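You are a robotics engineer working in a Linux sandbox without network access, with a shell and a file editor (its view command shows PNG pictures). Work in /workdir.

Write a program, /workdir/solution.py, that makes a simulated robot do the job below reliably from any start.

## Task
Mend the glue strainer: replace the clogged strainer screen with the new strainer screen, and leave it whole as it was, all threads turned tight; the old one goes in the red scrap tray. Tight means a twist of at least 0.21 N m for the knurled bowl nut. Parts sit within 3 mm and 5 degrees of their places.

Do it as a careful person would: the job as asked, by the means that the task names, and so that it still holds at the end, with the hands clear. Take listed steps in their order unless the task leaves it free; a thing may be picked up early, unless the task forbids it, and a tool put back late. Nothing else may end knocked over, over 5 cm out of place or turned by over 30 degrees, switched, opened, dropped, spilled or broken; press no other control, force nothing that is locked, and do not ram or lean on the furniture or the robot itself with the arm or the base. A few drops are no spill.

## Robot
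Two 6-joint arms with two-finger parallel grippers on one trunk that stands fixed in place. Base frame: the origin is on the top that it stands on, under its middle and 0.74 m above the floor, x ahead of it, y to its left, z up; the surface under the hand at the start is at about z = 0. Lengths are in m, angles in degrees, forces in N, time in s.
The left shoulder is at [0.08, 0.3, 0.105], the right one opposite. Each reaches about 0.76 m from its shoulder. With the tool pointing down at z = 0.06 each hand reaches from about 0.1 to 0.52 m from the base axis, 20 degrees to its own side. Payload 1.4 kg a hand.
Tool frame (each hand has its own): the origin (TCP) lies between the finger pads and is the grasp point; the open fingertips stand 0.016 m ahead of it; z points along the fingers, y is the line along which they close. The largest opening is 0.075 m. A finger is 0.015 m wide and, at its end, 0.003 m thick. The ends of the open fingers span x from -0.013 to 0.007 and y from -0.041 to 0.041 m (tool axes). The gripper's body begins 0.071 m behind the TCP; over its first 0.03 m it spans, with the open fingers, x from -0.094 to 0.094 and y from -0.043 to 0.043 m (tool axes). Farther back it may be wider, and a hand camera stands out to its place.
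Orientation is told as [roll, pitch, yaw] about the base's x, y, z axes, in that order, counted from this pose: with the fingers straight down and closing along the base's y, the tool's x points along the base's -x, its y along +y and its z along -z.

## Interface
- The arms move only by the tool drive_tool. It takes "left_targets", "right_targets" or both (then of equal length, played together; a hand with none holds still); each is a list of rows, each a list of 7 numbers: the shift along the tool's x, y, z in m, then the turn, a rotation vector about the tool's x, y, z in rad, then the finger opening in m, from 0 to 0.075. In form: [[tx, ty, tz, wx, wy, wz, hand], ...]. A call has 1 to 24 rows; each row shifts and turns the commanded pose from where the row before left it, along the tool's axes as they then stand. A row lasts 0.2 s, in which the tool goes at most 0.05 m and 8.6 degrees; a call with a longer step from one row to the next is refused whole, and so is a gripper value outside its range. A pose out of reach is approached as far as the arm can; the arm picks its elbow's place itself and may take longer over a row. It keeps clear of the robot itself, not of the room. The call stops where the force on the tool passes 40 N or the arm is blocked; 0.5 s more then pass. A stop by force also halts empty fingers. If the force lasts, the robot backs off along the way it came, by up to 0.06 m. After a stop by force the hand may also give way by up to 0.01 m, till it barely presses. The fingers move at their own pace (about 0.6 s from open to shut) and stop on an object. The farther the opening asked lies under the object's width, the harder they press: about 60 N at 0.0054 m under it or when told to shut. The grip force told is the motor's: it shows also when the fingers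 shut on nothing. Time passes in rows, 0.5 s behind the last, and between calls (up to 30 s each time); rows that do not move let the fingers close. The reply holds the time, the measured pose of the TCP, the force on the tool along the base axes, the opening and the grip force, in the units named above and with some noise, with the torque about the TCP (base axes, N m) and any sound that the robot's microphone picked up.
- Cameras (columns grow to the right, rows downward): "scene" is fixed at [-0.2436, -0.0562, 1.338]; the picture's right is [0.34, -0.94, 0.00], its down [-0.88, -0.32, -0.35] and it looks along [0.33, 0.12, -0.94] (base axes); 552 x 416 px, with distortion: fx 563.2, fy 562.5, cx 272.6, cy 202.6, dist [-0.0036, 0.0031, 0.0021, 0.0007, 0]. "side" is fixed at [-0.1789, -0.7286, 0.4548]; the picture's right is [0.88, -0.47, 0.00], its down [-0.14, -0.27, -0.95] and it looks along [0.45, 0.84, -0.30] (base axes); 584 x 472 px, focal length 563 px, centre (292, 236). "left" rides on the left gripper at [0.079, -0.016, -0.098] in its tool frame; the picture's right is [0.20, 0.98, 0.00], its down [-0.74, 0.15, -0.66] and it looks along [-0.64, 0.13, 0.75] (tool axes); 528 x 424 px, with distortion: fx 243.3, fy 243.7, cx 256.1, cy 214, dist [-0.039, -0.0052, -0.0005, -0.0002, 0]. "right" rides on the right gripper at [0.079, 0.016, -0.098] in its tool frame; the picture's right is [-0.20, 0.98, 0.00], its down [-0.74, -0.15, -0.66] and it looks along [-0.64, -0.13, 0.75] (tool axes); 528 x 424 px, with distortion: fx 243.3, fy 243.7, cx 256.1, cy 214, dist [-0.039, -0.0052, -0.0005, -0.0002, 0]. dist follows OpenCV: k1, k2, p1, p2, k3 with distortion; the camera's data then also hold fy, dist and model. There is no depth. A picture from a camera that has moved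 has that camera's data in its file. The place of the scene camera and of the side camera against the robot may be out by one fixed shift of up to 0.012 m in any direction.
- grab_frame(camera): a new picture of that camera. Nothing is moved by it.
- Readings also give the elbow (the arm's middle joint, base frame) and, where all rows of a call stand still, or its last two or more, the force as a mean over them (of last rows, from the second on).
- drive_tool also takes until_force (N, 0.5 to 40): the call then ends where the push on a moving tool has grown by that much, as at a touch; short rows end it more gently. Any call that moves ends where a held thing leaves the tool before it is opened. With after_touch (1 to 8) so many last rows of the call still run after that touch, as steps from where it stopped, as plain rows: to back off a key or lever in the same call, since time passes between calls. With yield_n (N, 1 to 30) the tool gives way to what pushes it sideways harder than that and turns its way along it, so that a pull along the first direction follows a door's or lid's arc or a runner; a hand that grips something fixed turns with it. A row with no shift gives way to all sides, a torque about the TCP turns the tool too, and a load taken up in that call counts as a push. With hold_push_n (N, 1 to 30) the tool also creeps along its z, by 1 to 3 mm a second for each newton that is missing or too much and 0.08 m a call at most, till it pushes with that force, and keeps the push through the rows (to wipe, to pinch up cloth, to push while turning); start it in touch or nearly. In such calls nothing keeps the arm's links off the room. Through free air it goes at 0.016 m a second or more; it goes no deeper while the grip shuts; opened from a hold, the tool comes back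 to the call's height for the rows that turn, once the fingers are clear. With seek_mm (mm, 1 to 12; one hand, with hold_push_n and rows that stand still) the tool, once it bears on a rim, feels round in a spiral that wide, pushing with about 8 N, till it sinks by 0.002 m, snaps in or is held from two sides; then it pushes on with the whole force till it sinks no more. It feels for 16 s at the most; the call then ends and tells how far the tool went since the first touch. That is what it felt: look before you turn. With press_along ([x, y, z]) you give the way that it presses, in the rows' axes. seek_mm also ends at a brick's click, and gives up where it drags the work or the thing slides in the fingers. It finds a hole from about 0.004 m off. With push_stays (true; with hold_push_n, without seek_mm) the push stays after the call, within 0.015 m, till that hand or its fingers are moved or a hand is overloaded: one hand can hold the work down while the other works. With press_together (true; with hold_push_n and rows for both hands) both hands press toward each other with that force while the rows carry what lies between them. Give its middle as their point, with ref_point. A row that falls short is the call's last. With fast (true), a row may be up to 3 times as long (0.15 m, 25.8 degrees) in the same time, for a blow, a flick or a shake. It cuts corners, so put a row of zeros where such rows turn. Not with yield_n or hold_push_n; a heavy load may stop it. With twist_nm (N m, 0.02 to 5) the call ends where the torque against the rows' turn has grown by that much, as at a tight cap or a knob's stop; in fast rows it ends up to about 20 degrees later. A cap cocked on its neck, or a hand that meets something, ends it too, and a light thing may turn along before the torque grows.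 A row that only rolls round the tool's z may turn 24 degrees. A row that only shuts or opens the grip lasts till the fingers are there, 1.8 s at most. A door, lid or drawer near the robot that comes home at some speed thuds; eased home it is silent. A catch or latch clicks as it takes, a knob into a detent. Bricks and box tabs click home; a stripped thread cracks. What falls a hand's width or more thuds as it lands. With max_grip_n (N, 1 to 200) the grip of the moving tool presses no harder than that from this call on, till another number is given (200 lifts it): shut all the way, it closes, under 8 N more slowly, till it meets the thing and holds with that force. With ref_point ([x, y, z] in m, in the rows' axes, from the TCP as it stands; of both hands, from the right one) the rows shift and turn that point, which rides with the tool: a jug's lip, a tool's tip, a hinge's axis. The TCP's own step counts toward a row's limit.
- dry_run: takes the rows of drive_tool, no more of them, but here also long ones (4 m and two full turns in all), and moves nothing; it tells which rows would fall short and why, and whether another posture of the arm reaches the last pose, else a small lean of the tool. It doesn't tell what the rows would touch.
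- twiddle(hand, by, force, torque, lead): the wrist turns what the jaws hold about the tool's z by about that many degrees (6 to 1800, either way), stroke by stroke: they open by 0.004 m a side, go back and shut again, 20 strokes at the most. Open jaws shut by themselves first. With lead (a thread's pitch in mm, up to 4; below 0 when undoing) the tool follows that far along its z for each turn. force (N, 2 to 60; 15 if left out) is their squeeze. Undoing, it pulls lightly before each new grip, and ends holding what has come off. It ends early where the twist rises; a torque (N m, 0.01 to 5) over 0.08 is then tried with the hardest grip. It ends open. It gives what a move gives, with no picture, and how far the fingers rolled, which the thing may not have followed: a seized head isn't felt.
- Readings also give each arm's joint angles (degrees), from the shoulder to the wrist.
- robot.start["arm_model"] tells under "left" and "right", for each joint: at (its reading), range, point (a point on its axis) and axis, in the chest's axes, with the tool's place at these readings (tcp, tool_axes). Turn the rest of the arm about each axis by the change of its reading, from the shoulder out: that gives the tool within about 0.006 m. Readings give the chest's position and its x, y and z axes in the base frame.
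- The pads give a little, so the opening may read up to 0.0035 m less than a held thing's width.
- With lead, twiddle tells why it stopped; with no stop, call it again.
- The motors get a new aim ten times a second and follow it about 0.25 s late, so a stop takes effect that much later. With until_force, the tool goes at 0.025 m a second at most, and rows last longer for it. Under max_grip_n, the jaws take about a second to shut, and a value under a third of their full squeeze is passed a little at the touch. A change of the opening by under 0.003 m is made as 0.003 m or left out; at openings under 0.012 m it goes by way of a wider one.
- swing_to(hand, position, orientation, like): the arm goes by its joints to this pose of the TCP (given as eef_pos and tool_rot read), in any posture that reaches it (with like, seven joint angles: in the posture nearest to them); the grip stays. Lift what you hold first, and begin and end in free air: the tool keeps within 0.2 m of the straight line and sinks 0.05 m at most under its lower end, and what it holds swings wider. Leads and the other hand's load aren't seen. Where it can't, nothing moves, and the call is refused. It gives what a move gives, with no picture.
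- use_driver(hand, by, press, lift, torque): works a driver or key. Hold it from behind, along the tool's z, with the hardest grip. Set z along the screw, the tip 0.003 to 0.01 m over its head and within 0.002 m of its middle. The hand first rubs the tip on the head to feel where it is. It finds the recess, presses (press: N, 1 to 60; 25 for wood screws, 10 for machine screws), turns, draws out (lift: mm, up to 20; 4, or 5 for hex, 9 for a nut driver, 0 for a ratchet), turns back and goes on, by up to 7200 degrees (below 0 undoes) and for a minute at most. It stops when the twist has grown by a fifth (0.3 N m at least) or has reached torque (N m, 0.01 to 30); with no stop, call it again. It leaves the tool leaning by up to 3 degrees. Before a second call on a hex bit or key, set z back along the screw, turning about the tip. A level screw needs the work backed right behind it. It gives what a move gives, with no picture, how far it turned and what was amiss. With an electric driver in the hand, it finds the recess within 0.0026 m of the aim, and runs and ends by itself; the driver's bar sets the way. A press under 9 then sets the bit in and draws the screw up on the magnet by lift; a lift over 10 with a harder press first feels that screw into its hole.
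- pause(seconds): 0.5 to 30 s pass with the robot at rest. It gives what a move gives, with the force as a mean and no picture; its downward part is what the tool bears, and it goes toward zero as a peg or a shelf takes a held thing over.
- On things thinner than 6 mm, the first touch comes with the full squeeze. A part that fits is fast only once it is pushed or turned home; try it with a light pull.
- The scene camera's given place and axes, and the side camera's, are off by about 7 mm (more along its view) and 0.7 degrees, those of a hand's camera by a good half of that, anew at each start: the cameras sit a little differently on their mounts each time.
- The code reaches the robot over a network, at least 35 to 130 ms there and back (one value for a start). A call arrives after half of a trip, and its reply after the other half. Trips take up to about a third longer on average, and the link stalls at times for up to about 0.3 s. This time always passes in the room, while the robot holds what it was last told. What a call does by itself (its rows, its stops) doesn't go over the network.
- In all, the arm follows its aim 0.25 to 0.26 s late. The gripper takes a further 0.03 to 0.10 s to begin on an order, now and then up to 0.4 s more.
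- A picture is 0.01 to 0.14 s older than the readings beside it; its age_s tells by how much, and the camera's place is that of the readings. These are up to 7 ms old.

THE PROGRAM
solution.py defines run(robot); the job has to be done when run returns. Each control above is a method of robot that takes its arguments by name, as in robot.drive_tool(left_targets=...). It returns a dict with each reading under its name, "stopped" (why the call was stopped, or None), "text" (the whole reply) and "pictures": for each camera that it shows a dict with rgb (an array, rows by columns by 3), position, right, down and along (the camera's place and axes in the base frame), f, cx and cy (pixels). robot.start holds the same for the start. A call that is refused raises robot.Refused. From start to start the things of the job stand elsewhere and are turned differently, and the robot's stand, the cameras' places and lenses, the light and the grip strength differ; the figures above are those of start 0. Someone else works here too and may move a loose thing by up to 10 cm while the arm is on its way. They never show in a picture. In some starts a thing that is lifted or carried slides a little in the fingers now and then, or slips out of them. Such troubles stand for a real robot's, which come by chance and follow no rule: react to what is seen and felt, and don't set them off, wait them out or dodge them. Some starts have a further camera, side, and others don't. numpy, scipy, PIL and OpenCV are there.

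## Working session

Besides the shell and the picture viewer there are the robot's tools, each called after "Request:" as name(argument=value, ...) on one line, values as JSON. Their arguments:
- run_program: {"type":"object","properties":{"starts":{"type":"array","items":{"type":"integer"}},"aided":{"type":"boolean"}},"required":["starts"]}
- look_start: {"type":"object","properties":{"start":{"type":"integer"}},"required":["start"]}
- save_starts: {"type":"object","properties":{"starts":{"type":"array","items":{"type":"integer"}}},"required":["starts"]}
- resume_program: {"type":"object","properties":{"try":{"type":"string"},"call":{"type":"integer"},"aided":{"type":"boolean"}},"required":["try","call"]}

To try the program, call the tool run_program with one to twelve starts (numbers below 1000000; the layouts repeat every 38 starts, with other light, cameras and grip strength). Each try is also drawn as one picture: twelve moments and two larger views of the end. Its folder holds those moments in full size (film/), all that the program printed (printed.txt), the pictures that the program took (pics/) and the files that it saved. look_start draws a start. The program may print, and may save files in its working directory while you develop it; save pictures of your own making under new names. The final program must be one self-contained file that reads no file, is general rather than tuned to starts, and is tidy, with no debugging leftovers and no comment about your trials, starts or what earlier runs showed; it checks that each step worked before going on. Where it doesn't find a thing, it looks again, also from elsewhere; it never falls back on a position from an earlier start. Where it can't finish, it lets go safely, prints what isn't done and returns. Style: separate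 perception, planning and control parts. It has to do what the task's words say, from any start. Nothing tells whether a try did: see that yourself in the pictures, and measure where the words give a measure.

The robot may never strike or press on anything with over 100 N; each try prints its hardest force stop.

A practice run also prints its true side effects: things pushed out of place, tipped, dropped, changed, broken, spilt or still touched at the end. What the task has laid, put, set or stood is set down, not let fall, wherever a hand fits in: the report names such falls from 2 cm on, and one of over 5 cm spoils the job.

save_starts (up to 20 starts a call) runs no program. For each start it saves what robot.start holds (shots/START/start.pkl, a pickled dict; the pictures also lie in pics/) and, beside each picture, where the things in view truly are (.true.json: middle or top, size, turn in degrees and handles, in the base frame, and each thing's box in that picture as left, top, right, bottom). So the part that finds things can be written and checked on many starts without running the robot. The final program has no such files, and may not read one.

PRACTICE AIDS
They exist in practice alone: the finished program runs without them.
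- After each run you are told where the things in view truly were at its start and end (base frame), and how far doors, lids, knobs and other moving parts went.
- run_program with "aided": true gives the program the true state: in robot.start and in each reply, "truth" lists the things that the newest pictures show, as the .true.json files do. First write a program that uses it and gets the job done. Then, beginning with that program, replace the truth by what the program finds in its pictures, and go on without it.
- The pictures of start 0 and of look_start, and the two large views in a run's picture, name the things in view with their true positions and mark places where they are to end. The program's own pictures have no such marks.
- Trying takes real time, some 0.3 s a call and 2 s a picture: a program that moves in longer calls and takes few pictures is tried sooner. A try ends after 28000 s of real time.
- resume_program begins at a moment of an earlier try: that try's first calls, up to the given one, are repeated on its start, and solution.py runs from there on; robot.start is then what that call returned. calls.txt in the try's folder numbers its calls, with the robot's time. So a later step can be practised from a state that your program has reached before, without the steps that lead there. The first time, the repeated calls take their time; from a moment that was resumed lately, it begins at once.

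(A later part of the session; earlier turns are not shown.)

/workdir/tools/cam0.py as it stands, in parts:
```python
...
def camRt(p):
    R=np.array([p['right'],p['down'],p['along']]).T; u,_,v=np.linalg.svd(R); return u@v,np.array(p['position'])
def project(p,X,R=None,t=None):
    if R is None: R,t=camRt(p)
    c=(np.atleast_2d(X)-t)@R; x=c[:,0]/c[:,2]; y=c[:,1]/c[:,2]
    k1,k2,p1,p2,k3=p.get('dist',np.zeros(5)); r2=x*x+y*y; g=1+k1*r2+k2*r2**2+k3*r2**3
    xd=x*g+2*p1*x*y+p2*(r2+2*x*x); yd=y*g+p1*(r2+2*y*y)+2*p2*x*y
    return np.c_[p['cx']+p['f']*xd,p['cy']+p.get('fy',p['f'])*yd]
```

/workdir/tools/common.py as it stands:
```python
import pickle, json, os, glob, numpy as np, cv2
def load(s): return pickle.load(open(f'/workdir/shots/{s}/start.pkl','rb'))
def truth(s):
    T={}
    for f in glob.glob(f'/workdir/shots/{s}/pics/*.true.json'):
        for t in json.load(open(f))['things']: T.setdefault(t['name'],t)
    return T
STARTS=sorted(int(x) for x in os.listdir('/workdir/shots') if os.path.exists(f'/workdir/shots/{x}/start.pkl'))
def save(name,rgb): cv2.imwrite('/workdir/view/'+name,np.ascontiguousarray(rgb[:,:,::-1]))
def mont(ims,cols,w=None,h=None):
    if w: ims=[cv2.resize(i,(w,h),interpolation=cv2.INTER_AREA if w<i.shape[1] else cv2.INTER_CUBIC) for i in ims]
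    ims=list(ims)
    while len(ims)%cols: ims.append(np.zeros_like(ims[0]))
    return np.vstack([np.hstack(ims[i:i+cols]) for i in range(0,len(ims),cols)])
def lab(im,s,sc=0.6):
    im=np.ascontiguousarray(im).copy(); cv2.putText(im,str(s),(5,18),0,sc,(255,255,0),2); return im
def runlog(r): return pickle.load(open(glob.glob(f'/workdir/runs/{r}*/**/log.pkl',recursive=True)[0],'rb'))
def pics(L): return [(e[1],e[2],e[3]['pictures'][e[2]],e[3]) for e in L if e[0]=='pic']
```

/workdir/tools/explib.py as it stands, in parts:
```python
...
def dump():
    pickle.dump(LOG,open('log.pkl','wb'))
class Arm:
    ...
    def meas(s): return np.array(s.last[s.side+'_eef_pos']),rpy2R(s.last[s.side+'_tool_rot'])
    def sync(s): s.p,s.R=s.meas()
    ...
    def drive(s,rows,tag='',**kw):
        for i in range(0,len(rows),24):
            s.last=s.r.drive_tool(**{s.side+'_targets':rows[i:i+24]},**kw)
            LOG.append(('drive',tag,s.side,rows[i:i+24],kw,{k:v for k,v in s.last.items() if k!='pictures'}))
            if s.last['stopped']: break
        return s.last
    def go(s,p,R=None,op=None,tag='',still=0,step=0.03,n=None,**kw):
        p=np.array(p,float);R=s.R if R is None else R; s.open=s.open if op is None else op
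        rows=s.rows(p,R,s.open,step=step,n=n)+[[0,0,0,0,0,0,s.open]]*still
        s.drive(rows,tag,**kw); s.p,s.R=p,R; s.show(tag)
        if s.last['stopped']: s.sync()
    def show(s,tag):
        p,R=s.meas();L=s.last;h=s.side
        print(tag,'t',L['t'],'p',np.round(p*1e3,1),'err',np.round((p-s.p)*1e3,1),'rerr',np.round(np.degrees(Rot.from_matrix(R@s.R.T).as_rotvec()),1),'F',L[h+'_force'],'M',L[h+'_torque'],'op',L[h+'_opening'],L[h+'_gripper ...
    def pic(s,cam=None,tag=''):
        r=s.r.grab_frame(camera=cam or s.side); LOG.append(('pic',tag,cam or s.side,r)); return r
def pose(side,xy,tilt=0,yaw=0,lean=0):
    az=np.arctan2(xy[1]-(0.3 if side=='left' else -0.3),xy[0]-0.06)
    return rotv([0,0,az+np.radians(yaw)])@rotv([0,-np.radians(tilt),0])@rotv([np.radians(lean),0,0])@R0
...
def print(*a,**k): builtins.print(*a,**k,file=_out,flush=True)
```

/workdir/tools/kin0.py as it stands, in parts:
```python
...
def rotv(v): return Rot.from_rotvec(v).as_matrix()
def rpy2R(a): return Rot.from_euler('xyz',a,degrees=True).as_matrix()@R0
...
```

View /workdir/view/c.png

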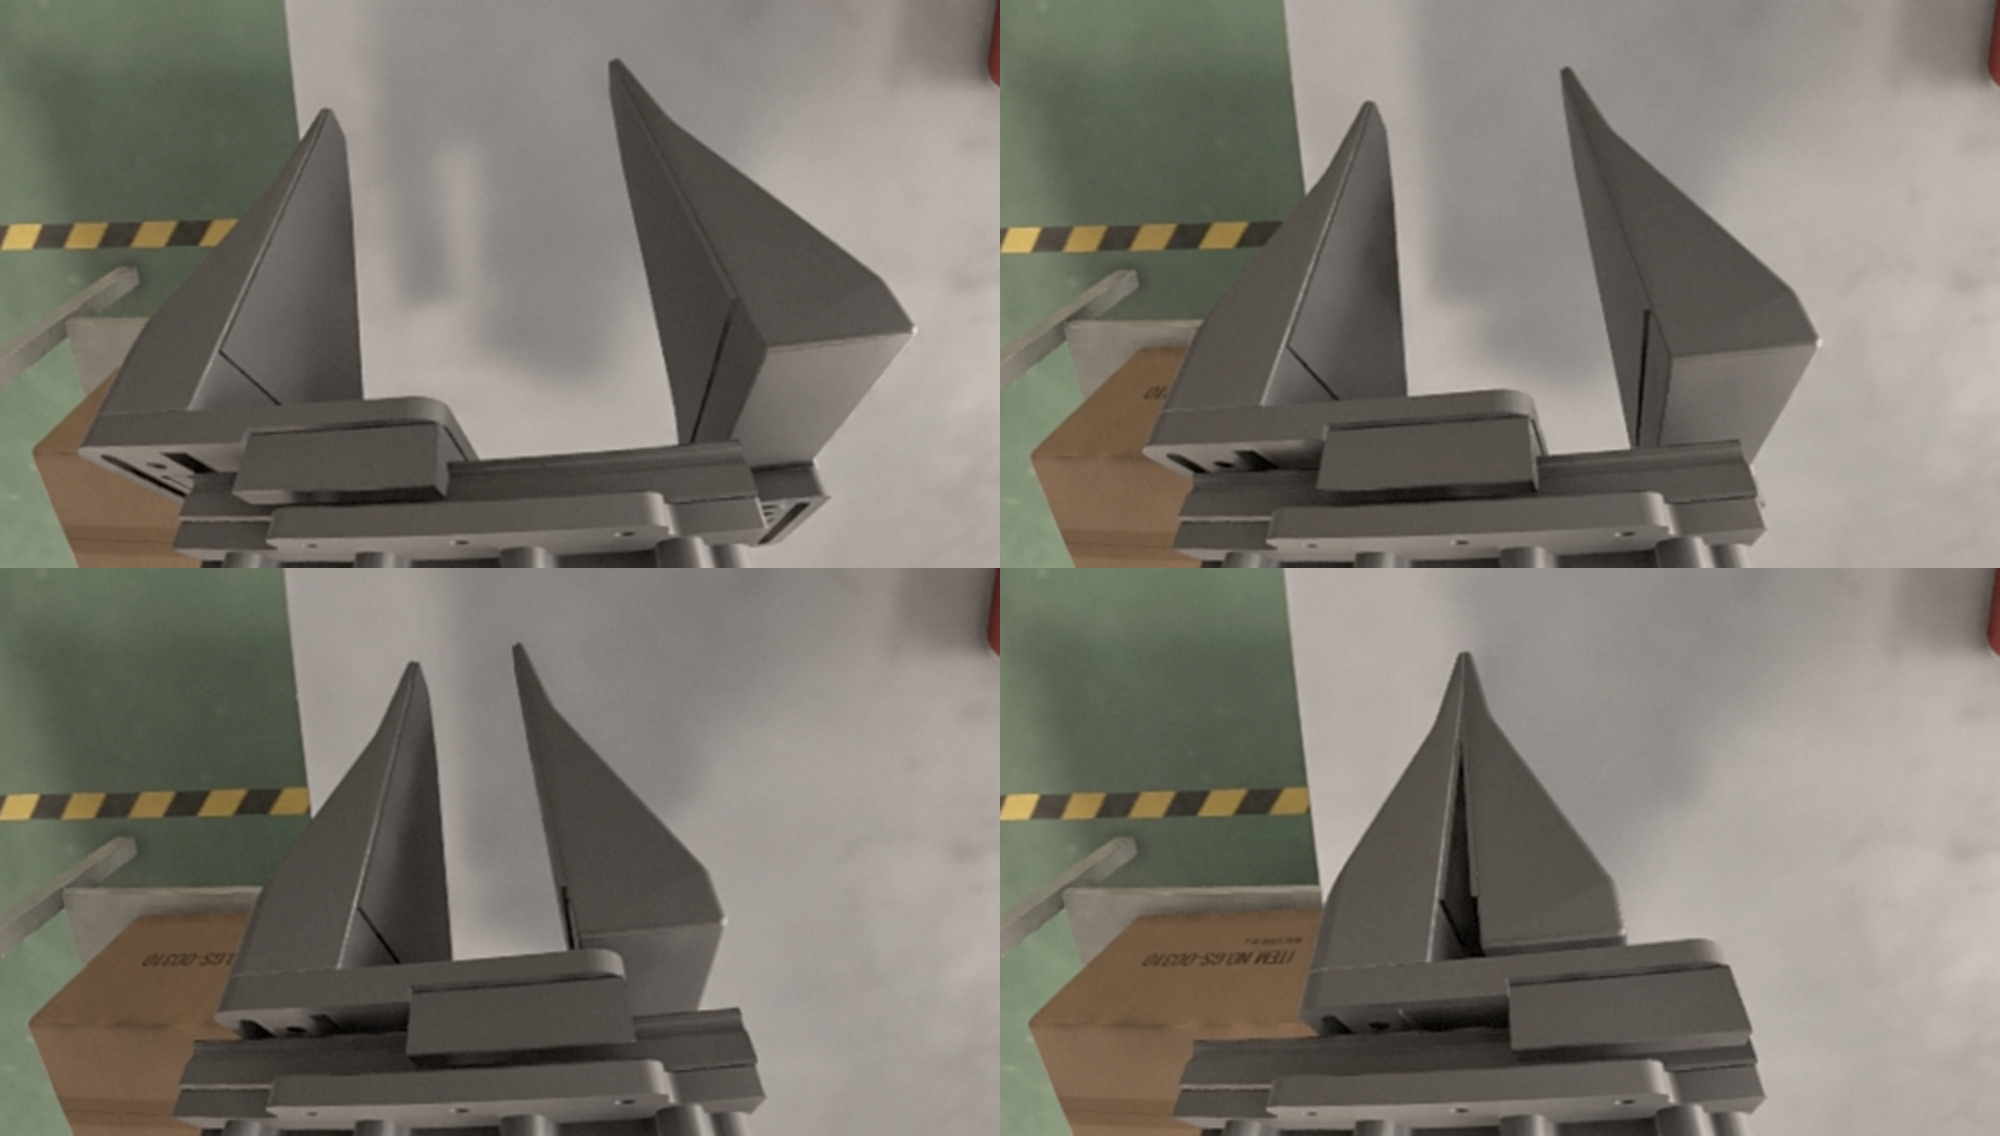

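```bash
cd /workdir; cat > tools/fingerfit.py <<'E'
import sys; sys.path.insert(0,'/workdir/tools')
from common import *; from cam0 import *; from kin0 import *
from scipy.optimize import least_squares
from scipy.ndimage import map_coordinates, gaussian_filter
np.set_printoptions(precision=2,suppress=True,linewidth=200)
d=load(4); p=d['pictures']['right']; Rc,tc=camRt(p); Rt=rpy2R(d['right_tool_rot']); pt=np.array(d['right_eef_pos'])
Rm=Rt.T@Rc; tm=Rt.T@(tc-pt)
ms=[]
for s in STARTS:
    d=load(s)
    for h in ('left','right'):
        Rc,tc=camRt(d['pictures'][h]); Rt=rpy2R(d[h+'_tool_rot']); ms.append(np.r_[(Rt.T@(tc-d[h+'_eef_pos']))*1e3,np.degrees(Rot.from_matrix(Rt.T@Rc).as_rotvec())])
ms=np.array(ms); print(ms[0::2].mean(0),ms[0::2].std(0),ms[1::2].mean(0),ms[1::2].std(0))
tm=ms[1::2,:3].mean(0)/1e3; Rm=rotv(np.radians(ms[1::2,3:].mean(0)))
o1=[(100,414),(150,320),(283,172),(322,109),(331,110),(346,136),(364,398),(678,420),(610,85),(610,62),(619,60),(668,120),(881,278),(916,329),(812,458)]
o3=[(232,404),(262,306),(378,168),(410,95),(419,95),(428,120),(453,392),(566,365),(515,102),(513,77),(522,77),(555,139),(712,304),(726,352),(700,441)]
sg=np.array([-1]*7+[1]*8)
f=lambda o:(np.array(o)+.5)/2-.5+[20,140]
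def P3(V,op): return V+np.outer(sg*op/2,[0,1,0])
V=least_squares(lambda v:np.r_[(project(p,P3(v.reshape(-1,3),.075),Rm,tm)-f(o1)).ravel(),(project(p,P3(v.reshape(-1,3),.025),Rm,tm)-f(o3)).ravel()],np.zeros(45)).x.reshape(-1,3)
print(V*1e3)
SEG=[(0,1),(1,2),(2,3),(3,4),(4,5),(5,6),(7,8),(8,9),(9,10),(10,11),(11,12),(12,13),(13,14)]
NS=[5,10,5,2,2,14,14,2,2,5,12,3,5]
I=np.concatenate([[a]*n for (a,b),n in zip(SEG,NS)]);Jx=np.concatenate([[b]*n for (a,b),n in zip(SEG,NS)]);U=np.concatenate([(np.arange(n)+1)/(n+1) for n in NS])[:,None]
SID=np.concatenate([[i]*n for i,n in enumerate(NS)])
def samp(V,op,m):
    W=P3(V,op); R=rotv(m[3:])@Rm; t=tm+m[:3]
    uv=project(p,W[I]*(1-U)+W[Jx]*U,R,t); tg=project(p,W[I]*(1-U-.01)+W[Jx]*(U+.01),R,t)-uv; tg/=np.linalg.norm(tg,axis=1)[:,None]
    return uv,np.c_[tg[:,1],-tg[:,0]]
def prep(rgb): return gaussian_filter(np.log(rgb.astype(float).mean(2)+10),0.6)
def search(g,uv,n,r):
    s=np.arange(-r,r+.01,.25); X=uv[:,None]+n[:,None]*s[None,:,None]
    pr=lambda o:map_coordinates(g,[(X+o*n[:,None])[...,1],(X+o*n[:,None])[...,0]],order=1,mode='nearest')
    e=pr(.75)-pr(-.75); k=e.argmax(1); return uv+n*s[k][:,None],e.max(1)
def fitm(V,obs,m):
    best=None
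    for r in (10,6,3,2):
        T=[]
        for g,op in obs:
            uv,n=samp(V,op,m); q,e=search(g,uv,n,r); T.append((op,q,n,np.clip(e/0.3,0,1)*vis(op)))
        s=least_squares(lambda m:np.r_[np.concatenate([((samp(V,op,m)[0]-q)*n).sum(1)*w for op,q,n,w in T]),m[:3]/.004*.3,m[3:]/.007*.3],m,loss='cauchy',f_scale=max(.4,r/5),x_scale=.01); m=s.x
    return m,T,np.median(np.abs(s.fun))
def vis(op):
    w=np.ones(len(I))
    if op<.06: w[SID==12]=0
    if op<.04: w[np.isin(SID,[6,7])]=0
    if op<.01: w[np.isin(SID,[4,5,6,7,11])]=0
    return w
def coarse(V,g):
    best=(-1,None)
    gs=gaussian_filter(g,1.5)
    for dx in np.arange(-.009,.0091,.0015):
      for dy in np.arange(-.009,.0091,.0015):
        for dz in np.arange(-.009,.0091,.0015):
            m=np.array([dx,dy,dz,0,0,0]); uv,n=samp(V,.075,m)
            e=map_coordinates(gs,(uv+3*n).T[::-1],order=1,mode='nearest')-map_coordinates(gs,(uv-3*n).T[::-1],order=1,mode='nearest')
            sc=np.clip(e,-.3,.3).sum()
            if sc>best[0]: best=(sc,m)
    return best[1]
data=[]
for s in (1,2,4,7,9,10,11,13):
    PP=pics(runlog(f'004_start{s}/'[:-1]+'/'))[:4]; data.append([(prep(q['rgb']),float(t[2:])) for t,c,q,r in PP])
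for s in STARTS:
    if s not in (1,2,4,7,9,10,11,13): data.append([(prep(load(s)['pictures']['right']['rgb']),.075)])
M=[coarse(V,o[0][0]) for o in data]; V0=V.copy()
for it in range(4):
    F=[fitm(V,o,m) for o,m in zip(data,M)]; M=np.array([x[0] for x in F]); print('med',np.array([x[2] for x in F]))
    n=len(M)
    def res(x):
        V=x[:45].reshape(-1,3); M=x[45:].reshape(-1,6)
        return np.concatenate([np.r_[np.concatenate([((samp(V,op,m)[0]-q)*nn).sum(1)*w for op,q,nn,w in Fi[1]]),m[:3]/.004*.3,m[3:]/.007*.3] for Fi,m in zip(F,M)]+[((V-V.mean(0))-(V0-V0.mean(0))).ravel()/.003*.3])
    from scipy.sparse import lil_matrix
    rows=[len(Fi[1])*len(I)+6 for Fi in F]; S=lil_matrix((sum(rows)+45,45+6*n)); S[:,:45]=1; o=0
    for i,r in enumerate(rows): S[o:o+r,45+6*i:51+6*i]=1; o+=r
    x=np.r_[V.ravel(),M.ravel()]
    from scipy.optimize._numdiff import approx_derivative, group_columns
    G=group_columns(S)
    for _ in range(4):
        r=res(x); Jm=approx_derivative(res,x,method='2-point',abs_step=1e-6,sparsity=(S,G)).toarray(); w=1/(1+(r/.5)**2)
        x-=np.linalg.solve(Jm.T@(Jm*w[:,None]),Jm.T@(r*w))
    V=x[:45].reshape(-1,3); M=x[45:].reshape(-1,6)
print(V*1e3); print(np.c_[M[:,:3]*1e3,np.degrees(M[:,3:])][:10]); print('mean',M.mean(0)*1e3,'std',M[:,:3].std(0)*1e3,np.degrees(M[:,3:].std(0)))
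pickle.dump((V,M),open('/workdir/tools/finger.pkl','wb'))
E
time python3 tools/fingerfit.py
```

```text
[ 78.64 -16.33 -98.13 -34.36 -27.97  74.69] [0.32 0.18 0.29 0.06 0.06 0.06] [ 78.44  16.31 -97.76 -29.49 -36.25  96.82] [0.45 0.49 0.14 0.07 0.07 0.06]
[[  8.71 -24.03 -68.1 ]
 [  5.3  -27.39 -48.47]
 [  3.76 -10.68  -9.92]
 [  9.35  -2.59   9.18]
 [  8.66  -0.28   9.24]
 [ -2.54  -0.98  12.15]
 [-50.46  -3.28 -43.58]
 [-45.77   1.91 -49.62]
 [  2.27  -0.54   7.94]
 [  8.15   0.03  10.26]
 [  8.02   2.33  10.22]
 [  5.75   7.7  -13.43]
 [  6.51  26.26 -57.84]
 [  9.15  24.7  -66.99]
 [-58.06  30.79 -60.99]]Traceback (most recent call last):
  File "/workdir/tools/fingerfit.py", line 62, in <module>
    PP=pics(runlog(f'004_start{s}/'[:-1]+'/'))[:4]; data.append([(prep(q['rgb']),float(t[2:])) for t,c,q,r in PP])
            ~~~~~~^^^^^^^^^^^^^^^^^^^^^^^^^^^
  File "/workdir/tools/common.py", line 17, in runlog
    def runlog(r): return pickle.load(open(glob.glob(f'/workdir/runs/{r}*/**/log.pkl',recursive=True)[0],'rb'))
                                           ~~~~~~~~~~~~~~~~~~~~~~~~~~~~~~~~~~~~~~~~~~~~~~~~~~~~~~~~~~^^^
IndexError: list index out of range

real	0m0.515s
user	0m0.709s
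sys	0m0.062s
```

```bash
cd /workdir; sed -i 's#^def runlog(r).*#def rundir(r): return (glob.glob(f"/workdir/runs/{r}")+sorted(glob.glob(f"/workdir/runs/{r}_*")))[0]\ndef runlog(r): return pickle.load(open(rundir(r)+"/log.pkl","rb"))#' tools/common.py; sed -i "s#runlog(f'004_start{s}/'\[:-1\]+'/')#runlog(f'004_start{s}')#" tools/fingerfit.py
sed -i 's#^print(V\*1e3)$#V[6]=[-.02,-.002,-.045];V[7]=[-.02,.002,-.05]\nfor i in (6,7,14): V[i]=least_squares(lambda v:np.r_[project(p,v+[0,sg[i]*.0375,0],Rm,tm)[0]-f(o1)[i],(v[1]-sg[i]*(.026 if i==14 else .002))*1e4],V[i]).x\nprint(V*1e3)#' tools/fingerfit.py; time python3 tools/fingerfit.py | tail -45
```

```text
[[  8.71 -24.03 -68.1 ]
 [  5.3  -27.39 -48.47]
 [  3.76 -10.68  -9.92]
 [  9.35  -2.59   9.18]
 [  8.66  -0.28   9.24]
 [ -2.54  -0.98  12.15]
 [-47.49  -2.   -44.67]
 [-53.79   2.   -54.11]
 [  2.27  -0.54   7.94]
 [  8.15   0.03  10.26]
 [  8.02   2.33  10.22]
 [  5.75   7.7  -13.43]
 [  6.51  26.26 -57.84]
 [  9.15  24.7  -66.99]
 [-47.8   26.   -66.46]]
med [0.23 0.21 0.22 0.23 0.21 0.19 0.21 0.22 0.35 0.26 0.3  0.37 0.26 0.33 0.27 0.3  0.25 0.25 0.21 0.27 0.26 0.29 0.33 0.24 0.28 0.28 0.26 0.27 0.24 0.29 0.27 0.33 0.26 0.25 0.32 0.25 0.21]
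med [0.08 0.11 0.14 0.16 0.04 0.04 0.1  0.09 0.16 0.13 0.15 0.11 0.19 0.17 0.22 0.13 0.07 0.17 0.11 0.2  0.07 0.14 0.16 0.07 0.04 0.15 0.14 0.15 0.1  0.1  0.08 0.13 0.09 0.22 0.13 0.19 0.2 ]
med [0.23 0.22 0.13 0.08 0.08 0.09 0.05 0.06 0.03 0.08 0.13 0.04 0.04 0.15 0.14 0.03 0.17 0.12 0.08 0.21 0.04 0.08 0.22 0.04 0.03 0.18 0.1  0.08 0.06 0.07 0.03 0.15 0.08 0.23 0.07 0.08 0.14]
med [0.18 0.19 0.16 0.09 0.16 0.12 0.12 0.1  0.08 0.12 0.13 0.02 0.09 0.18 0.13 0.05 0.1  0.07 0.12 0.13 0.02 0.07 0.09 0.03 0.03 0.19 0.18 0.08 0.09 0.12 0.04 0.03 0.05 0.22 0.02 0.02 0.19]
[[  5.65 -23.76 -63.66]
 [  8.41 -20.91 -49.92]
 [  8.18  -6.14 -13.99]
 [  8.01  -1.7   13.01]
 [  5.54  -0.54  15.84]
 [ -5.64   0.03  14.55]
 [-53.13  -2.95 -36.27]
 [-60.62   2.83 -46.55]
 [ -7.58  -0.68  12.71]
 [  5.44  -0.09  16.12]
 [  8.18   1.51  12.88]
 [  7.62   6.48 -12.72]
 [  6.88  24.42 -53.83]
 [  6.68  24.38 -61.66]
 [-49.58  23.28 -62.62]]
[[-1.25  1.43 -2.46  0.36  0.13 -0.32]
 [-4.09 -4.49  5.96 -0.03  0.07 -0.13]
 [-3.48 -0.43  5.22  0.05  0.4  -0.45]
 [ 0.36 -3.6   2.45 -0.11 -0.23 -0.19]
 [ 2.87  6.51 -2.83  0.02  0.22  0.55]
 [-4.91  1.93  2.74  0.07 -0.31  0.03]
 [ 4.89  1.11 -3.16  0.36 -0.27 -0.16]
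 [ 1.81  4.09  0.2   0.15 -0.13 -0.11]
 [-6.79 -0.87  5.32  0.03 -0.17 -0.13]
 [-2.53 -3.48  1.56  0.07 -0.07 -0.04]]
mean [ 0.19  0.15 -0.03  0.61  0.12 -3.13] std [4.04 2.87 3.31] [0.18 0.24 0.29]
real	0m22.828s
user	0m24.629s
sys	0m0.199s
```

```bash
cd /workdir; cat > exp3.py <<'E'
def tr(a,name):
    for t in a.last['truth']:
        if t['name']==name: return t['centre'],t['yaw'],t['tilt']
def run(robot):
    np.set_printoptions(suppress=True)
    a=Arm(robot,'left'); xy=np.array([0.17,0.15])
    try:
        a.go([0.3,0.29,0.21],pose('left',(0.3,0.29),20),tag='up')
        a.go([0.17,0.15,0.2],pose('left',xy,15),tag='over',still=2); a.pic(tag='over')
        Rv=rotv([0,np.radians(1.9),0])@pose('left',xy,0)
        off=np.array([-0.002,0.004,0.003])
        a.go(np.r_[xy,0.17]+off,Rv,op=0.05,tag='over',still=2); a.pic(tag='over0')
        a.go(np.r_[xy,0.152]+off,Rv,tag='at',still=2); a.pic(tag='at')
        a.go(a.p,op=0.0,tag='shut',still=3,max_grip_n=15); a.pic(tag='shut'); print(tr(a,'knurled bowl nut'))
        for i in range(4):
            a.last=robot.twiddle(hand='left',by=-1800,force=30,lead=-1.25); print(a.last['text'].split('right_eef')[0][:330],a.last['text'].split('chest axes')[-1],a.last['stopped']); a.show('tw'); a.sync(); r=a.pic(tag='tw'); a.last['truth']=r['truth']; print(tr(a,'knurled bowl nut'))
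            if a.last['left_opening']<0.033: break
    finally: dump()
E
cat tools/kin0.py tools/explib.py exp3.py > solution.py
```

```text
(no output)
```

Request:
run_program(starts=[1], aided=true)

```text
start 1: the program ran to its end; ended at 207 s after 17 calls; force stops 0; side effects: none; picture: runs/005_start1/film.png
truly, at the start (base frame, m): new strainer screen middle [0.226, 0.272, 0.031], turned -30.0 degrees; blue screen retainer middle [0.17, 0.15, 0.11], turned -90.0 degrees; clear strainer bowl middle [0.17, 0.15, 0.083], turned -90.0 degrees; red sealing collar middle [0.17, 0.15, 0.128], turned -90.0 degrees; knurled bowl nut middle [0.17, 0.15, 0.142], turned -90.0 degrees; clogged strainer screen middle [0.17, 0.15, 0.073], turned -90.0 degrees; red scrap tray inside top [0.2, -0.16, 0.004], turned -90.0 degrees; leaflet middle [0.437, 0.137, 0.133], turned -84.0 degrees; red scrap tray middle [0.2, -0.16, 0.015], turned -90.0 degrees
truly, at the end (base frame, m): new strainer screen middle [0.226, 0.272, 0.031], turned -30.0 degrees; blue screen retainer middle [0.17, 0.15, 0.11], turned -90.0 degrees; clear strainer bowl middle [0.17, 0.15, 0.083], turned -90.0 degrees; red sealing collar middle [0.17, 0.15, 0.128], turned -90.0 degrees; knurled bowl nut middle [0.17, 0.15, 0.142], turned -87.0 degrees; clogged strainer screen middle [0.17, 0.15, 0.073], turned -90.0 degrees; red scrap tray inside top [0.2, -0.16, 0.004], turned -90.0 degrees; leaflet middle [0.437, 0.137, 0.133], turned -84.0 degrees; red scrap tray middle [0.2, -0.16, 0.015], turned -90.0 degrees
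```

```bash
cd /workdir; cat runs/005_start1/out.txt | tr '\n' ' ' | sed 's/tw t/\ntw t/g; s/ t: /\n t: /g' | cut -c1-1000; python3 - <<'E'
import sys; sys.path.insert(0,'tools')
from common import *
P=pics(runlog('005'))
save('c.png',mont([lab(p['rgb'][60:300,140:380],t) for t,c,p,r in P[1:5]],4,480,480))
E
```

```text
up t 1.4 p [298.2 290.9 209.3] err [-1.8  0.9 -0.7] rerr [-0.2  0.4  0.3] F [0.9, -1.6, -0.3] M [0.02, -0.02, 0.05] op 0.0749 0.1 None over t 4.0 p [169.5 151.5 198.6] err [-0.5  1.5 -1.4] rerr [-0.2  0.1 -0. ] F [0.2, 0.6, -0.4] M [-0.01, 0.05, -0.07] op 0.0749 0.0 None over t 5.6 p [168.8 155.6 172.7] err [ 0.8  1.6 -0.3] rerr [-0.3 -0.9  0.1] F [-1.1, 0.7, -0.3] M [-0.01, -0.04, 0.02] op 0.05 0.0 None at t 6.9 p [168.7 156.  154.7] err [ 0.7  2.  -0.3] rerr [ 0.2 -0.4  0.2] F [0.0, -1.1, 1.7] M [0.03, -0.02, 0.03] op 0.05 0.0 None shut t 9.6 p [169.8 156.9 154.3] err [ 1.8  2.9 -0.7] rerr [ 0.4 -0.5 -0.1] F [0.1, 0.8, 0.5] M [-0.03, -0.02, 0.01] op 0.0315 10.6 None ([0.17, 0.15, 0.142], -90.0, 0)
 t: 61.4 left_eef_pos: [0.1664, 0.1571, 0.1268] left_tool_rot: [-0.8, 1.8, -31.2] left_force: [-0.2, 0.8, 0.5] left_mean force: [0.04, 0.05, 0.25] left_torque: [-0.01, 0.01, 0.01] left_opening: 0.0745 left_gripper_force: 0.0 left_joint angles: [48.0, -10.2, 0.0, 113.8, 77.9, 88.7, 16.9] left_elbow: [0.0422, 0.3199, 0.3649]  : [[1.0, 0.0, 0.0], [0.0, 1.0, 0.0], [0.0, 0.0, 1.0]] fingers rolled: -1.0 strokes: 2 stopped: it turns too hard, or the strokes slip, at about 1.45 N m it turns too hard, or the strokes slip, at about 1.45 N m 
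tw t 61.4 p [166.4 157.1 126.8] err [ -1.6   3.1 -28.2] rerr [ 1.   0.  22.5] F [-0.2, 0.8, 0.5] M [-0.01, 0.01, 0.01] op 0.0745 0.0 it turns too hard, or the strokes slip, at about 1.45 N m ([0.17, 0.15, 0.142], -87.0, 0)
 t: 97.2 left_eef_pos: [0.1646, 0.1494, 0.1198] left_tool_rot: [-0.4, 1.4, 30.3] left_force: [-0.5, 0.3, 0.1] left_mean force: [-0.46, 0.45, -0.5] left_torque: [-0.04, 0.0, -0.01] left_opening: 0.0749 left_gripper_force: 0.1 left_joint angles: [40.8, -17.6, 0.0, 120.8, 76.9, 88.6, 71.1] left_elbow: [0.0151, 0.3389, 0.3568]  : [[1.0, 0.0, 0.0], [0.0, 1.0, 0.0], [0.0, 0.0, 1.0]] fingers rolled: -11.0 strokes: 2 stopped: it turns too hard, or the strokes slip, at about 1.78 N m it turns too hard, or the strokes slip, at about 1.78 N m 
tw t 97.2 p [164.6 149.4 119.8] err [-1.8 -7.7 -7. ] rerr [ 0.4 -0.4 61.5] F [-0.5, 0.3, 0.1] M [-0.04, 0.0, -0.01] op 0.0749 0.1 it turns too hard, or the strokes slip, at about 1.78 N m ([0.17, 0.15, 0.142], -87.0, 0)
 t: 158.4 left_eef_pos: [0.1664, 0.1475, 0.1128] left_tool_rot: [-0.5, 1.2, 72.9] left_force: [0.8, -0.5, 0.5] left_mean force: [1.13, -0.97, 0.4] left_torque: [-0.01, -0.11, -0.02] left_opening: 0.0749 left_gripper_force: 0.0 left_joint angles: [41.8, -25.5, 0.0, 127.2, 77.3, 89.1, 114.7] left_elbow: [-0.01, 0.3621, 0.3428]  : [[1.0, 0.0, 0.0], [0.0, 1.0, 0.0], [0.0, 0.0, 1.0]] fingers rolled: -3.0 strokes: 3 None 
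tw t 158.4 p [166.4 147.5 112.8] err [ 1.8 -1.9 -7. ] rerr [ 0.1 -0.2 42.6] F [0.8, -0.5, 0.5] M [-0.01, -0.11, -0.02] op 0.0749 0.0 None ([0.17, 0.15, 0.142], -87.0, 0)
 t: 207.2 left_eef_pos: [0.1733, 0.1512, 0.1095] left_tool_rot: [-0.2, 0.1, -61.8] left_force: [-0.6, -0.1, -0.4] left_mean force: [-0.81, 0.86, -0.41] left_torque: [-0.04, 0.0, 0.03] left_opening: 0.0745 left_gripper_force: 0.1 left_joint angles: [54.3, -8.8, 0.0, 116.3, 72.7, 89.8, -7.5] left_elbow: [0.048, 0.316, 0.366]  : [[1.0, 0.0, 0.0], [0.0, 1.0, 0.0], [0.0, 0.0, 1.0]] fingers rolled: -5.0 strokes: 2 stopped: it turns too hard, or the strokes slip, at about 1.49 N m it turns too hard, or the strokes slip, at about 1.49 N m 
tw t 207.2 p [173.3 151.2 109.5] err [ 6.9  3.7 -3.3] rerr [   0.5   -1.4 -134.7] F [-0.6, -0.1, -0.4] M [-0.04, 0.0, 0.03] op 0.0745 0.1 it turns too hard, or the strokes slip, at about 1.49 N m ([0.17, 0.15, 0.142], -87.0, 0) 
```

View /workdir/view/c.png

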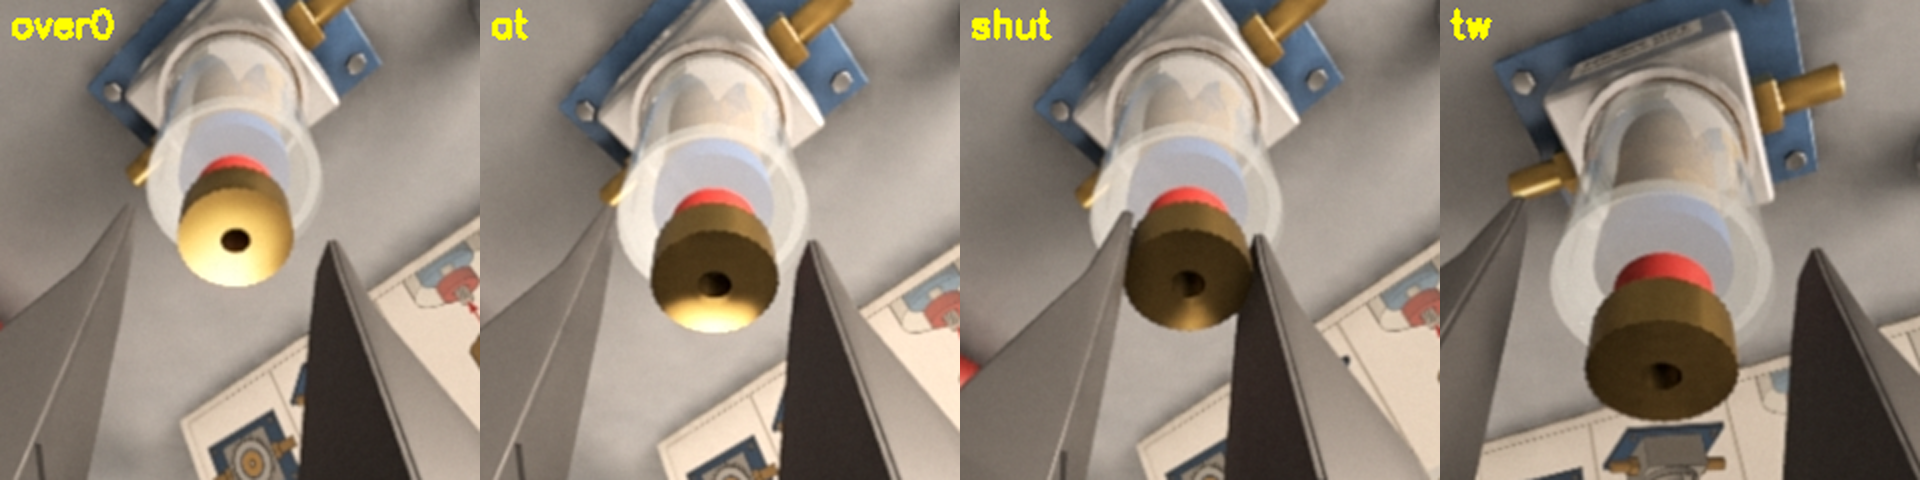

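```bash
cd /workdir; cat > exp4.py <<'E'
def tr(a,name):
    for t in a.pic(tag='tr')['truth']:
        if t['name']==name: return t['centre'],t['yaw'],t['tilt']
def run(robot):
    np.set_printoptions(suppress=True)
    a=Arm(robot,'left'); xy=np.array([0.17,0.15]); N='knurled bowl nut'
    try:
        a.go([0.3,0.29,0.21],pose('left',(0.3,0.29),20),tag='up')
        a.go([0.17,0.15,0.2],pose('left',xy,15),tag='over',still=2)
        Rv=rotv([0,np.radians(1.9),0])@pose('left',xy,0)
        off=np.array([-0.001,0.005,0.003])
        a.go(np.r_[xy,0.17]+off,Rv,op=0.05,tag='over',still=2)
        P=np.r_[xy,0.149]+off
        a.go(P,Rv,tag='at',still=2)
        Z=lambda d:Rv@rotv([0,0,np.radians(d)])
        def roll(d0,d1,dz,tag,**kw):
            n=int(np.ceil(abs(d1-d0)/15)); a.drive([[0,0,-dz/n,0,0,np.radians(d1-d0)/n,a.open]]*n,tag,**kw) if dz==0 else None
            if dz: 
                n=int(np.ceil(abs(d1-d0)/8)); a.drive([[0,0,-dz/n,0,0,np.radians(d1-d0)/n,a.open]]*n,tag,**kw)
            a.R=Z(d1); a.p=a.p+Rv[:,2]*-dz; a.show(tag)
        roll(0,90,0,'back')
        for i in range(9):
            a.go(a.p,op=0.0,tag='shut',max_grip_n=60)
            roll(90,0,0.0003,'turn'); print(tr(a,N))
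            roll(0,-90,0.0003,'turn'); print(tr(a,N))
            z0=a.meas()[0][2]
            a.go(a.p+[0,0,0.004],tag='pull',still=2); print(tr(a,N))
            if a.meas()[0][2]-z0>0.0025 and i>0 and tr(a,N)[0][2]>0.149: break
            a.go(a.p-[0,0,0.004],tag='relax')
            a.go(a.p,op=0.045,tag='open')
            roll(-90,90,0,'back')
    finally: dump()
E
cat tools/kin0.py tools/explib.py exp4.py > solution.py
```

```text
(no output)
```

Request:
run_program(starts=[1], aided=true)

```text
start 1: the program ran to its end; ended at 129 s after 95 calls; force stops 0; side effects: none; picture: runs/006_start1/film.png
truly, at the start (base frame, m): new strainer screen middle [0.226, 0.272, 0.031], turned -30.0 degrees; blue screen retainer middle [0.17, 0.15, 0.11], turned -90.0 degrees; clear strainer bowl middle [0.17, 0.15, 0.083], turned -90.0 degrees; red sealing collar middle [0.17, 0.15, 0.128], turned -90.0 degrees; knurled bowl nut middle [0.17, 0.15, 0.142], turned -90.0 degrees; clogged strainer screen middle [0.17, 0.15, 0.073], turned -90.0 degrees; red scrap tray inside top [0.2, -0.16, 0.004], turned -90.0 degrees; leaflet middle [0.437, 0.137, 0.133], turned -84.0 degrees; red scrap tray middle [0.2, -0.16, 0.015], turned -90.0 degrees
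truly, at the end (base frame, m): new strainer screen middle [0.226, 0.272, 0.031], turned -30.0 degrees; blue screen retainer middle [0.17, 0.15, 0.11], turned -90.0 degrees; clear strainer bowl middle [0.17, 0.15, 0.083], turned -90.0 degrees; red sealing collar middle [0.17, 0.15, 0.129], turned -90.0 degrees; knurled bowl nut middle [0.17, 0.15, 0.148], turned 97.0 degrees; clogged strainer screen middle [0.17, 0.15, 0.073], turned -90.0 degrees; red scrap tray inside top [0.2, -0.16, 0.004], turned -90.0 degrees; red scrap tray middle [0.2, -0.16, 0.015], turned -90.0 degrees; leaflet middle [0.437, 0.137, 0.133], turned -84.0 degrees
```

```bash
cd /workdir; grep -v -e ^relax -e ^open -e ^back runs/006_start1/out.txt | sed 's/rerr/r/; s/ None//' | cut -c1-170 | head -70
```

```text
up t 1.4 p [298.4 290.9 208.7] err [-1.6  0.9 -1.3] r [-0.3  0.6  0.3] F [-2.0, -1.0, -3.1] M [0.0, -0.03, 0.03] op 0.0749 0.1
over t 4.0 p [169.6 151.7 198.7] err [-0.4  1.7 -1.3] r [-0.   0.2 -0. ] F [0.1, 0.7, -0.7] M [-0.01, 0.04, -0.07] op 0.0749 0.0
over t 5.5 p [170.1 156.1 172.5] err [ 1.1  1.1 -0.5] r [-0.3 -0.8  0.2] F [-0.1, 1.0, -0.4] M [-0.03, -0.01, 0.01] op 0.05 0.0
at t 6.7 p [169.8 156.2 150.9] err [ 0.8  1.2 -1.1] r [ 0.3 -0.3  0.2] F [0.0, -0.4, -0.5] M [0.07, -0.03, 0.02] op 0.05 0.0
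shut t 9.5 p [171.6 152.9 152.2] err [ 2.6 -2.1  0.2] r [-0.6 -0.5  0.1] F [1.0, -2.1, 0.0] M [0.07, 0.06, -0.03] op 0.0308 49.9
turn t 12.5 p [172.8 152.9 154. ] err [ 3.8 -2.1  1.7] r [-0.8 -1.5 -0.7] F [0.9, 1.5, 1.0] M [-0.24, 0.12, -0.04] op 0.0308 49.6
([0.17, 0.15, 0.142], 0.0, 0)
turn t 15.6 p [171.8 153.8 153.8] err [ 2.8 -1.2  1.2] r [-0.1 -0.6 -0.4] F [3.0, -2.7, 4.6] M [0.35, 0.26, -0.07] op 0.0304 50.0
([0.17, 0.15, 0.143], 92.0, 0)
pull t 16.9 p [171.3 154.2 154. ] err [ 2.3 -0.8 -2.6] r [ 0.1 -0.5 -0.4] F [-1.0, 0.5, -3.3] M [-0.14, -0.12, 0.02] op 0.0304 50.7
([0.17, 0.15, 0.143], 92.0, 0)
shut t 22.7 p [171.8 152.8 151.9] err [ 2.8 -2.2 -0.7] r [-0.4 -0.5  0.3] F [-0.2, -1.0, 0.9] M [-0.09, -0.03, 0.03] op 0.0308 49.8
turn t 25.7 p [172.7 153.3 153.8] err [ 3.7 -1.7  0.9] r [-0.7 -1.6 -0.6] F [-0.7, -0.8, 2.8] M [0.19, -0.18, -0.05] op 0.0304 50.1
([0.17, 0.15, 0.143], -178.0, 0)
turn t 28.8 p [171.3 153.6 154.2] err [ 2.3 -1.4  1. ] r [ 0.1 -0.8 -0.1] F [2.1, -1.9, 3.6] M [0.25, 0.08, -0.08] op 0.0304 50.1
([0.17, 0.15, 0.143], -86.0, 0)
pull t 30.1 p [171.2 153.8 154.3] err [ 2.2 -1.2 -2.9] r [ 0.2 -0.8 -0.1] F [-1.2, -1.3, -1.5] M [0.04, -0.12, -0.01] op 0.0304 50.7
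([0.17, 0.15, 0.143], -86.0, 0)
shut t 35.9 p [171.6 152.9 152.5] err [ 2.6 -2.1 -0.7] r [-0.3 -0.5  0.3] F [0.6, -2.0, 0.1] M [-0.1, 0.0, -0.01] op 0.0304 49.7
turn t 38.9 p [172.8 153.4 154.3] err [ 3.8 -1.6  0.8] r [-0.5 -1.5 -0.5] F [-1.3, 0.0, 0.9] M [-0.11, -0.11, -0.05] op 0.0304 50.5
([0.17, 0.15, 0.144], 4.0, 0)
turn t 42.0 p [171.6 153.6 154.9] err [ 2.5 -1.4  1.1] r [-0.3 -0.8 -0.3] F [2.7, -2.7, 5.0] M [0.49, 0.23, -0.07] op 0.0304 49.7
([0.17, 0.15, 0.144], 95.0, 0)
pull t 43.3 p [171.2 153.7 155. ] err [ 2.1 -1.3 -2.8] r [-0.2 -0.7 -0.3] F [0.5, -0.7, -0.5] M [0.12, -0.01, -0.09] op 0.0304 49.7
([0.17, 0.15, 0.144], 95.0, 0)
shut t 49.4 p [171.2 152.6 152.1] err [ 2.1 -2.4 -1.7] r [-0.5 -0.5  0.2] F [0.9, -1.3, 1.7] M [0.19, 0.15, -0.03] op 0.0304 49.5
turn t 52.4 p [173.6 152.3 153.4] err [ 4.5 -2.7 -0.7] r [-0.8 -1.5 -0.5] F [1.2, -0.2, 7.4] M [0.0, 0.15, -0.08] op 0.0304 50.2
([0.17, 0.15, 0.144], -175.0, 0)
turn t 55.5 p [172.3 154.  153.6] err [ 3.2 -1.  -0.8] r [-0.1 -0.7 -0.4] F [0.9, -2.3, 2.8] M [0.18, 0.03, -0.08] op 0.0304 50.6
([0.17, 0.15, 0.144], -84.0, 0)
pull t 56.8 p [171.7 154.5 153.7] err [ 2.6 -0.5 -4.7] r [-0.  -0.5 -0.3] F [-0.9, -0.6, -2.6] M [-0.06, -0.12, 0.02] op 0.0304 50.0
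([0.17, 0.15, 0.144], -84.0, 0)
shut t 62.7 p [170.9 152.3 152. ] err [ 1.8 -2.7 -2.4] r [-0.3 -0.4  0.2] F [0.9, -2.1, 1.6] M [0.13, 0.21, 0.0] op 0.0304 50.3
turn t 65.7 p [173.  153.1 153.9] err [ 3.9 -1.9 -0.8] r [-0.7 -1.4 -0.6] F [-2.0, -1.7, 1.0] M [0.31, -0.31, -0.02] op 0.0304 50.0
([0.17, 0.15, 0.145], 6.0, 0)
turn t 68.8 p [171.9 154.2 153.6] err [ 2.8 -0.8 -1.4] r [-0.  -0.7 -0.3] F [0.7, -2.6, 2.0] M [0.17, -0.13, -0.07] op 0.0304 49.9
([0.17, 0.15, 0.145], 96.0, 0)
pull t 70.1 p [171.5 154.3 153.8] err [ 2.4 -0.7 -5.2] r [ 0.1 -0.6 -0.2] F [-0.7, 0.1, -3.2] M [0.02, -0.08, -0.05] op 0.0304 50.2
([0.17, 0.15, 0.145], 97.0, 0)
shut t 76.4 p [171.1 152.9 152.6] err [ 2.  -2.1 -2.4] r [-0.6 -0.6  0.3] F [1.5, 0.7, 0.2] M [-0.09, 0.0, 0.04] op 0.0304 49.6
turn t 79.4 p [173.2 152.9 154.2] err [ 4.1 -2.1 -1.1] r [-0.9 -1.5 -0.5] F [-2.2, -1.5, 1.7] M [0.24, -0.19, -0.11] op 0.0304 49.4
([0.17, 0.15, 0.145], -174.0, 0)
turn t 82.5 p [171.6 153.9 154.1] err [ 2.5 -1.1 -1.5] r [-0.3 -0.6 -0.4] F [-0.3, -2.2, 0.5] M [0.31, -0.16, 0.01] op 0.0304 49.9
([0.17, 0.15, 0.146], -84.0, 0)
pull t 83.8 p [171.5 154.2 154.3] err [ 2.4 -0.8 -5.3] r [-0.2 -0.6 -0.4] F [-1.7, -0.7, -1.9] M [0.13, -0.07, -0.05] op 0.0304 49.9
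([0.17, 0.15, 0.146], -83.0, 0)
shut t 90.1 p [171.4 152.4 152.7] err [ 2.3 -2.6 -2.9] r [-0.3 -0.4  0. ] F [0.3, -0.6, 1.6] M [0.1, 0.16, 0.02] op 0.0304 50.2
turn t 93.1 p [173.5 153.4 154.2] err [ 4.4 -1.6 -1.7] r [-0.6 -1.7 -0.5] F [-1.9, 1.0, 0.6] M [-0.08, -0.06, -0.08] op 0.0304 50.0
([0.17, 0.15, 0.146], 6.0, 0)
turn t 96.2 p [171.9 153.7 154.1] err [ 2.8 -1.3 -2.1] r [-0.2 -0.8 -0.6] F [1.2, 0.0, 1.0] M [-0.14, -0.05, -0.01] op 0.0304 50.1
([0.17, 0.15, 0.146], 96.0, 0)
pull t 97.5 p [171.6 153.9 154.3] err [ 2.5 -1.1 -5.9] r [-0.1 -0.7 -0.6] F [-0.6, 0.2, -2.1] M [-0.14, -0.12, -0.03] op 0.0304 50.3
([0.17, 0.15, 0.146], 96.0, 0)
shut t 103.8 p [171.3 152.6 152.9] err [ 2.2 -2.4 -3.3] r [-0.4 -0.6  0.1] F [2.0, -0.3, 0.6] M [0.12, 0.16, 0.01] op 0.0304 49.4
turn t 106.8 p [172.9 153.1 154.5] err [ 3.8 -1.9 -2. ] r [-0.8 -1.7 -0.6] F [0.7, -1.7, 4.9] M [-0.08, 0.04, -0.07] op 0.0304 49.6
([0.17, 0.15, 0.147], -174.0, 0)
turn t 109.9 p [172.  154.3 154.2] err [ 2.8 -0.7 -2.6] r [ 0.  -0.9 -0.3] F [-1.0, 0.8, 2.2] M [0.0, -0.01, -0.09] op 0.0304 49.4
([0.17, 0.15, 0.147], -84.0, 0)
pull t 111.1 p [171.5 154.1 154.4] err [ 2.3 -0.9 -6.4] r [-0.  -0.8 -0.2] F [0.7, -0.6, -1.0] M [0.04, 0.01, 0.0] op 0.0304 49.5
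([0.17, 0.15, 0.147], -84.0, 0)
shut t 117.0 p [171.4 152.7 151.9] err [ 2.2 -2.3 -4.9] r [-0.3 -0.4  0.3] F [-0.7, -0.7, 0.2] M [-0.02, -0.21, 0.03] op 0.0304 50.0
turn t 120.1 p [173.1 153.  153.6] err [ 3.9 -2.  -3.5] r [-0.6 -1.6 -0.5] F [-0.8, 0.9, -0.1] M [0.04, -0.09, -0.06] op 0.0304 49.8
([0.17, 0.15, 0.147], 6.0, 0)
turn t 123.2 p [172.3 153.9 153.5] err [ 3.1 -1.1 -3.9] r [-0.1 -0.8 -0.3] F [2.3, -0.6, 2.1] M [0.05, -0.05, -0.08] op 0.0304 49.6
([0.17, 0.15, 0.148], 97.0, 0)
pull t 124.5 p [171.5 154.2 153.5] err [ 2.3 -0.8 -7.9] r [ 0.1 -0.7 -0.3] F [-0.4, 0.2, -2.5] M [-0.02, -0.03, -0.06] op 0.0304 49.9
([0.17, 0.15, 0.148], 97.0, 0)
```

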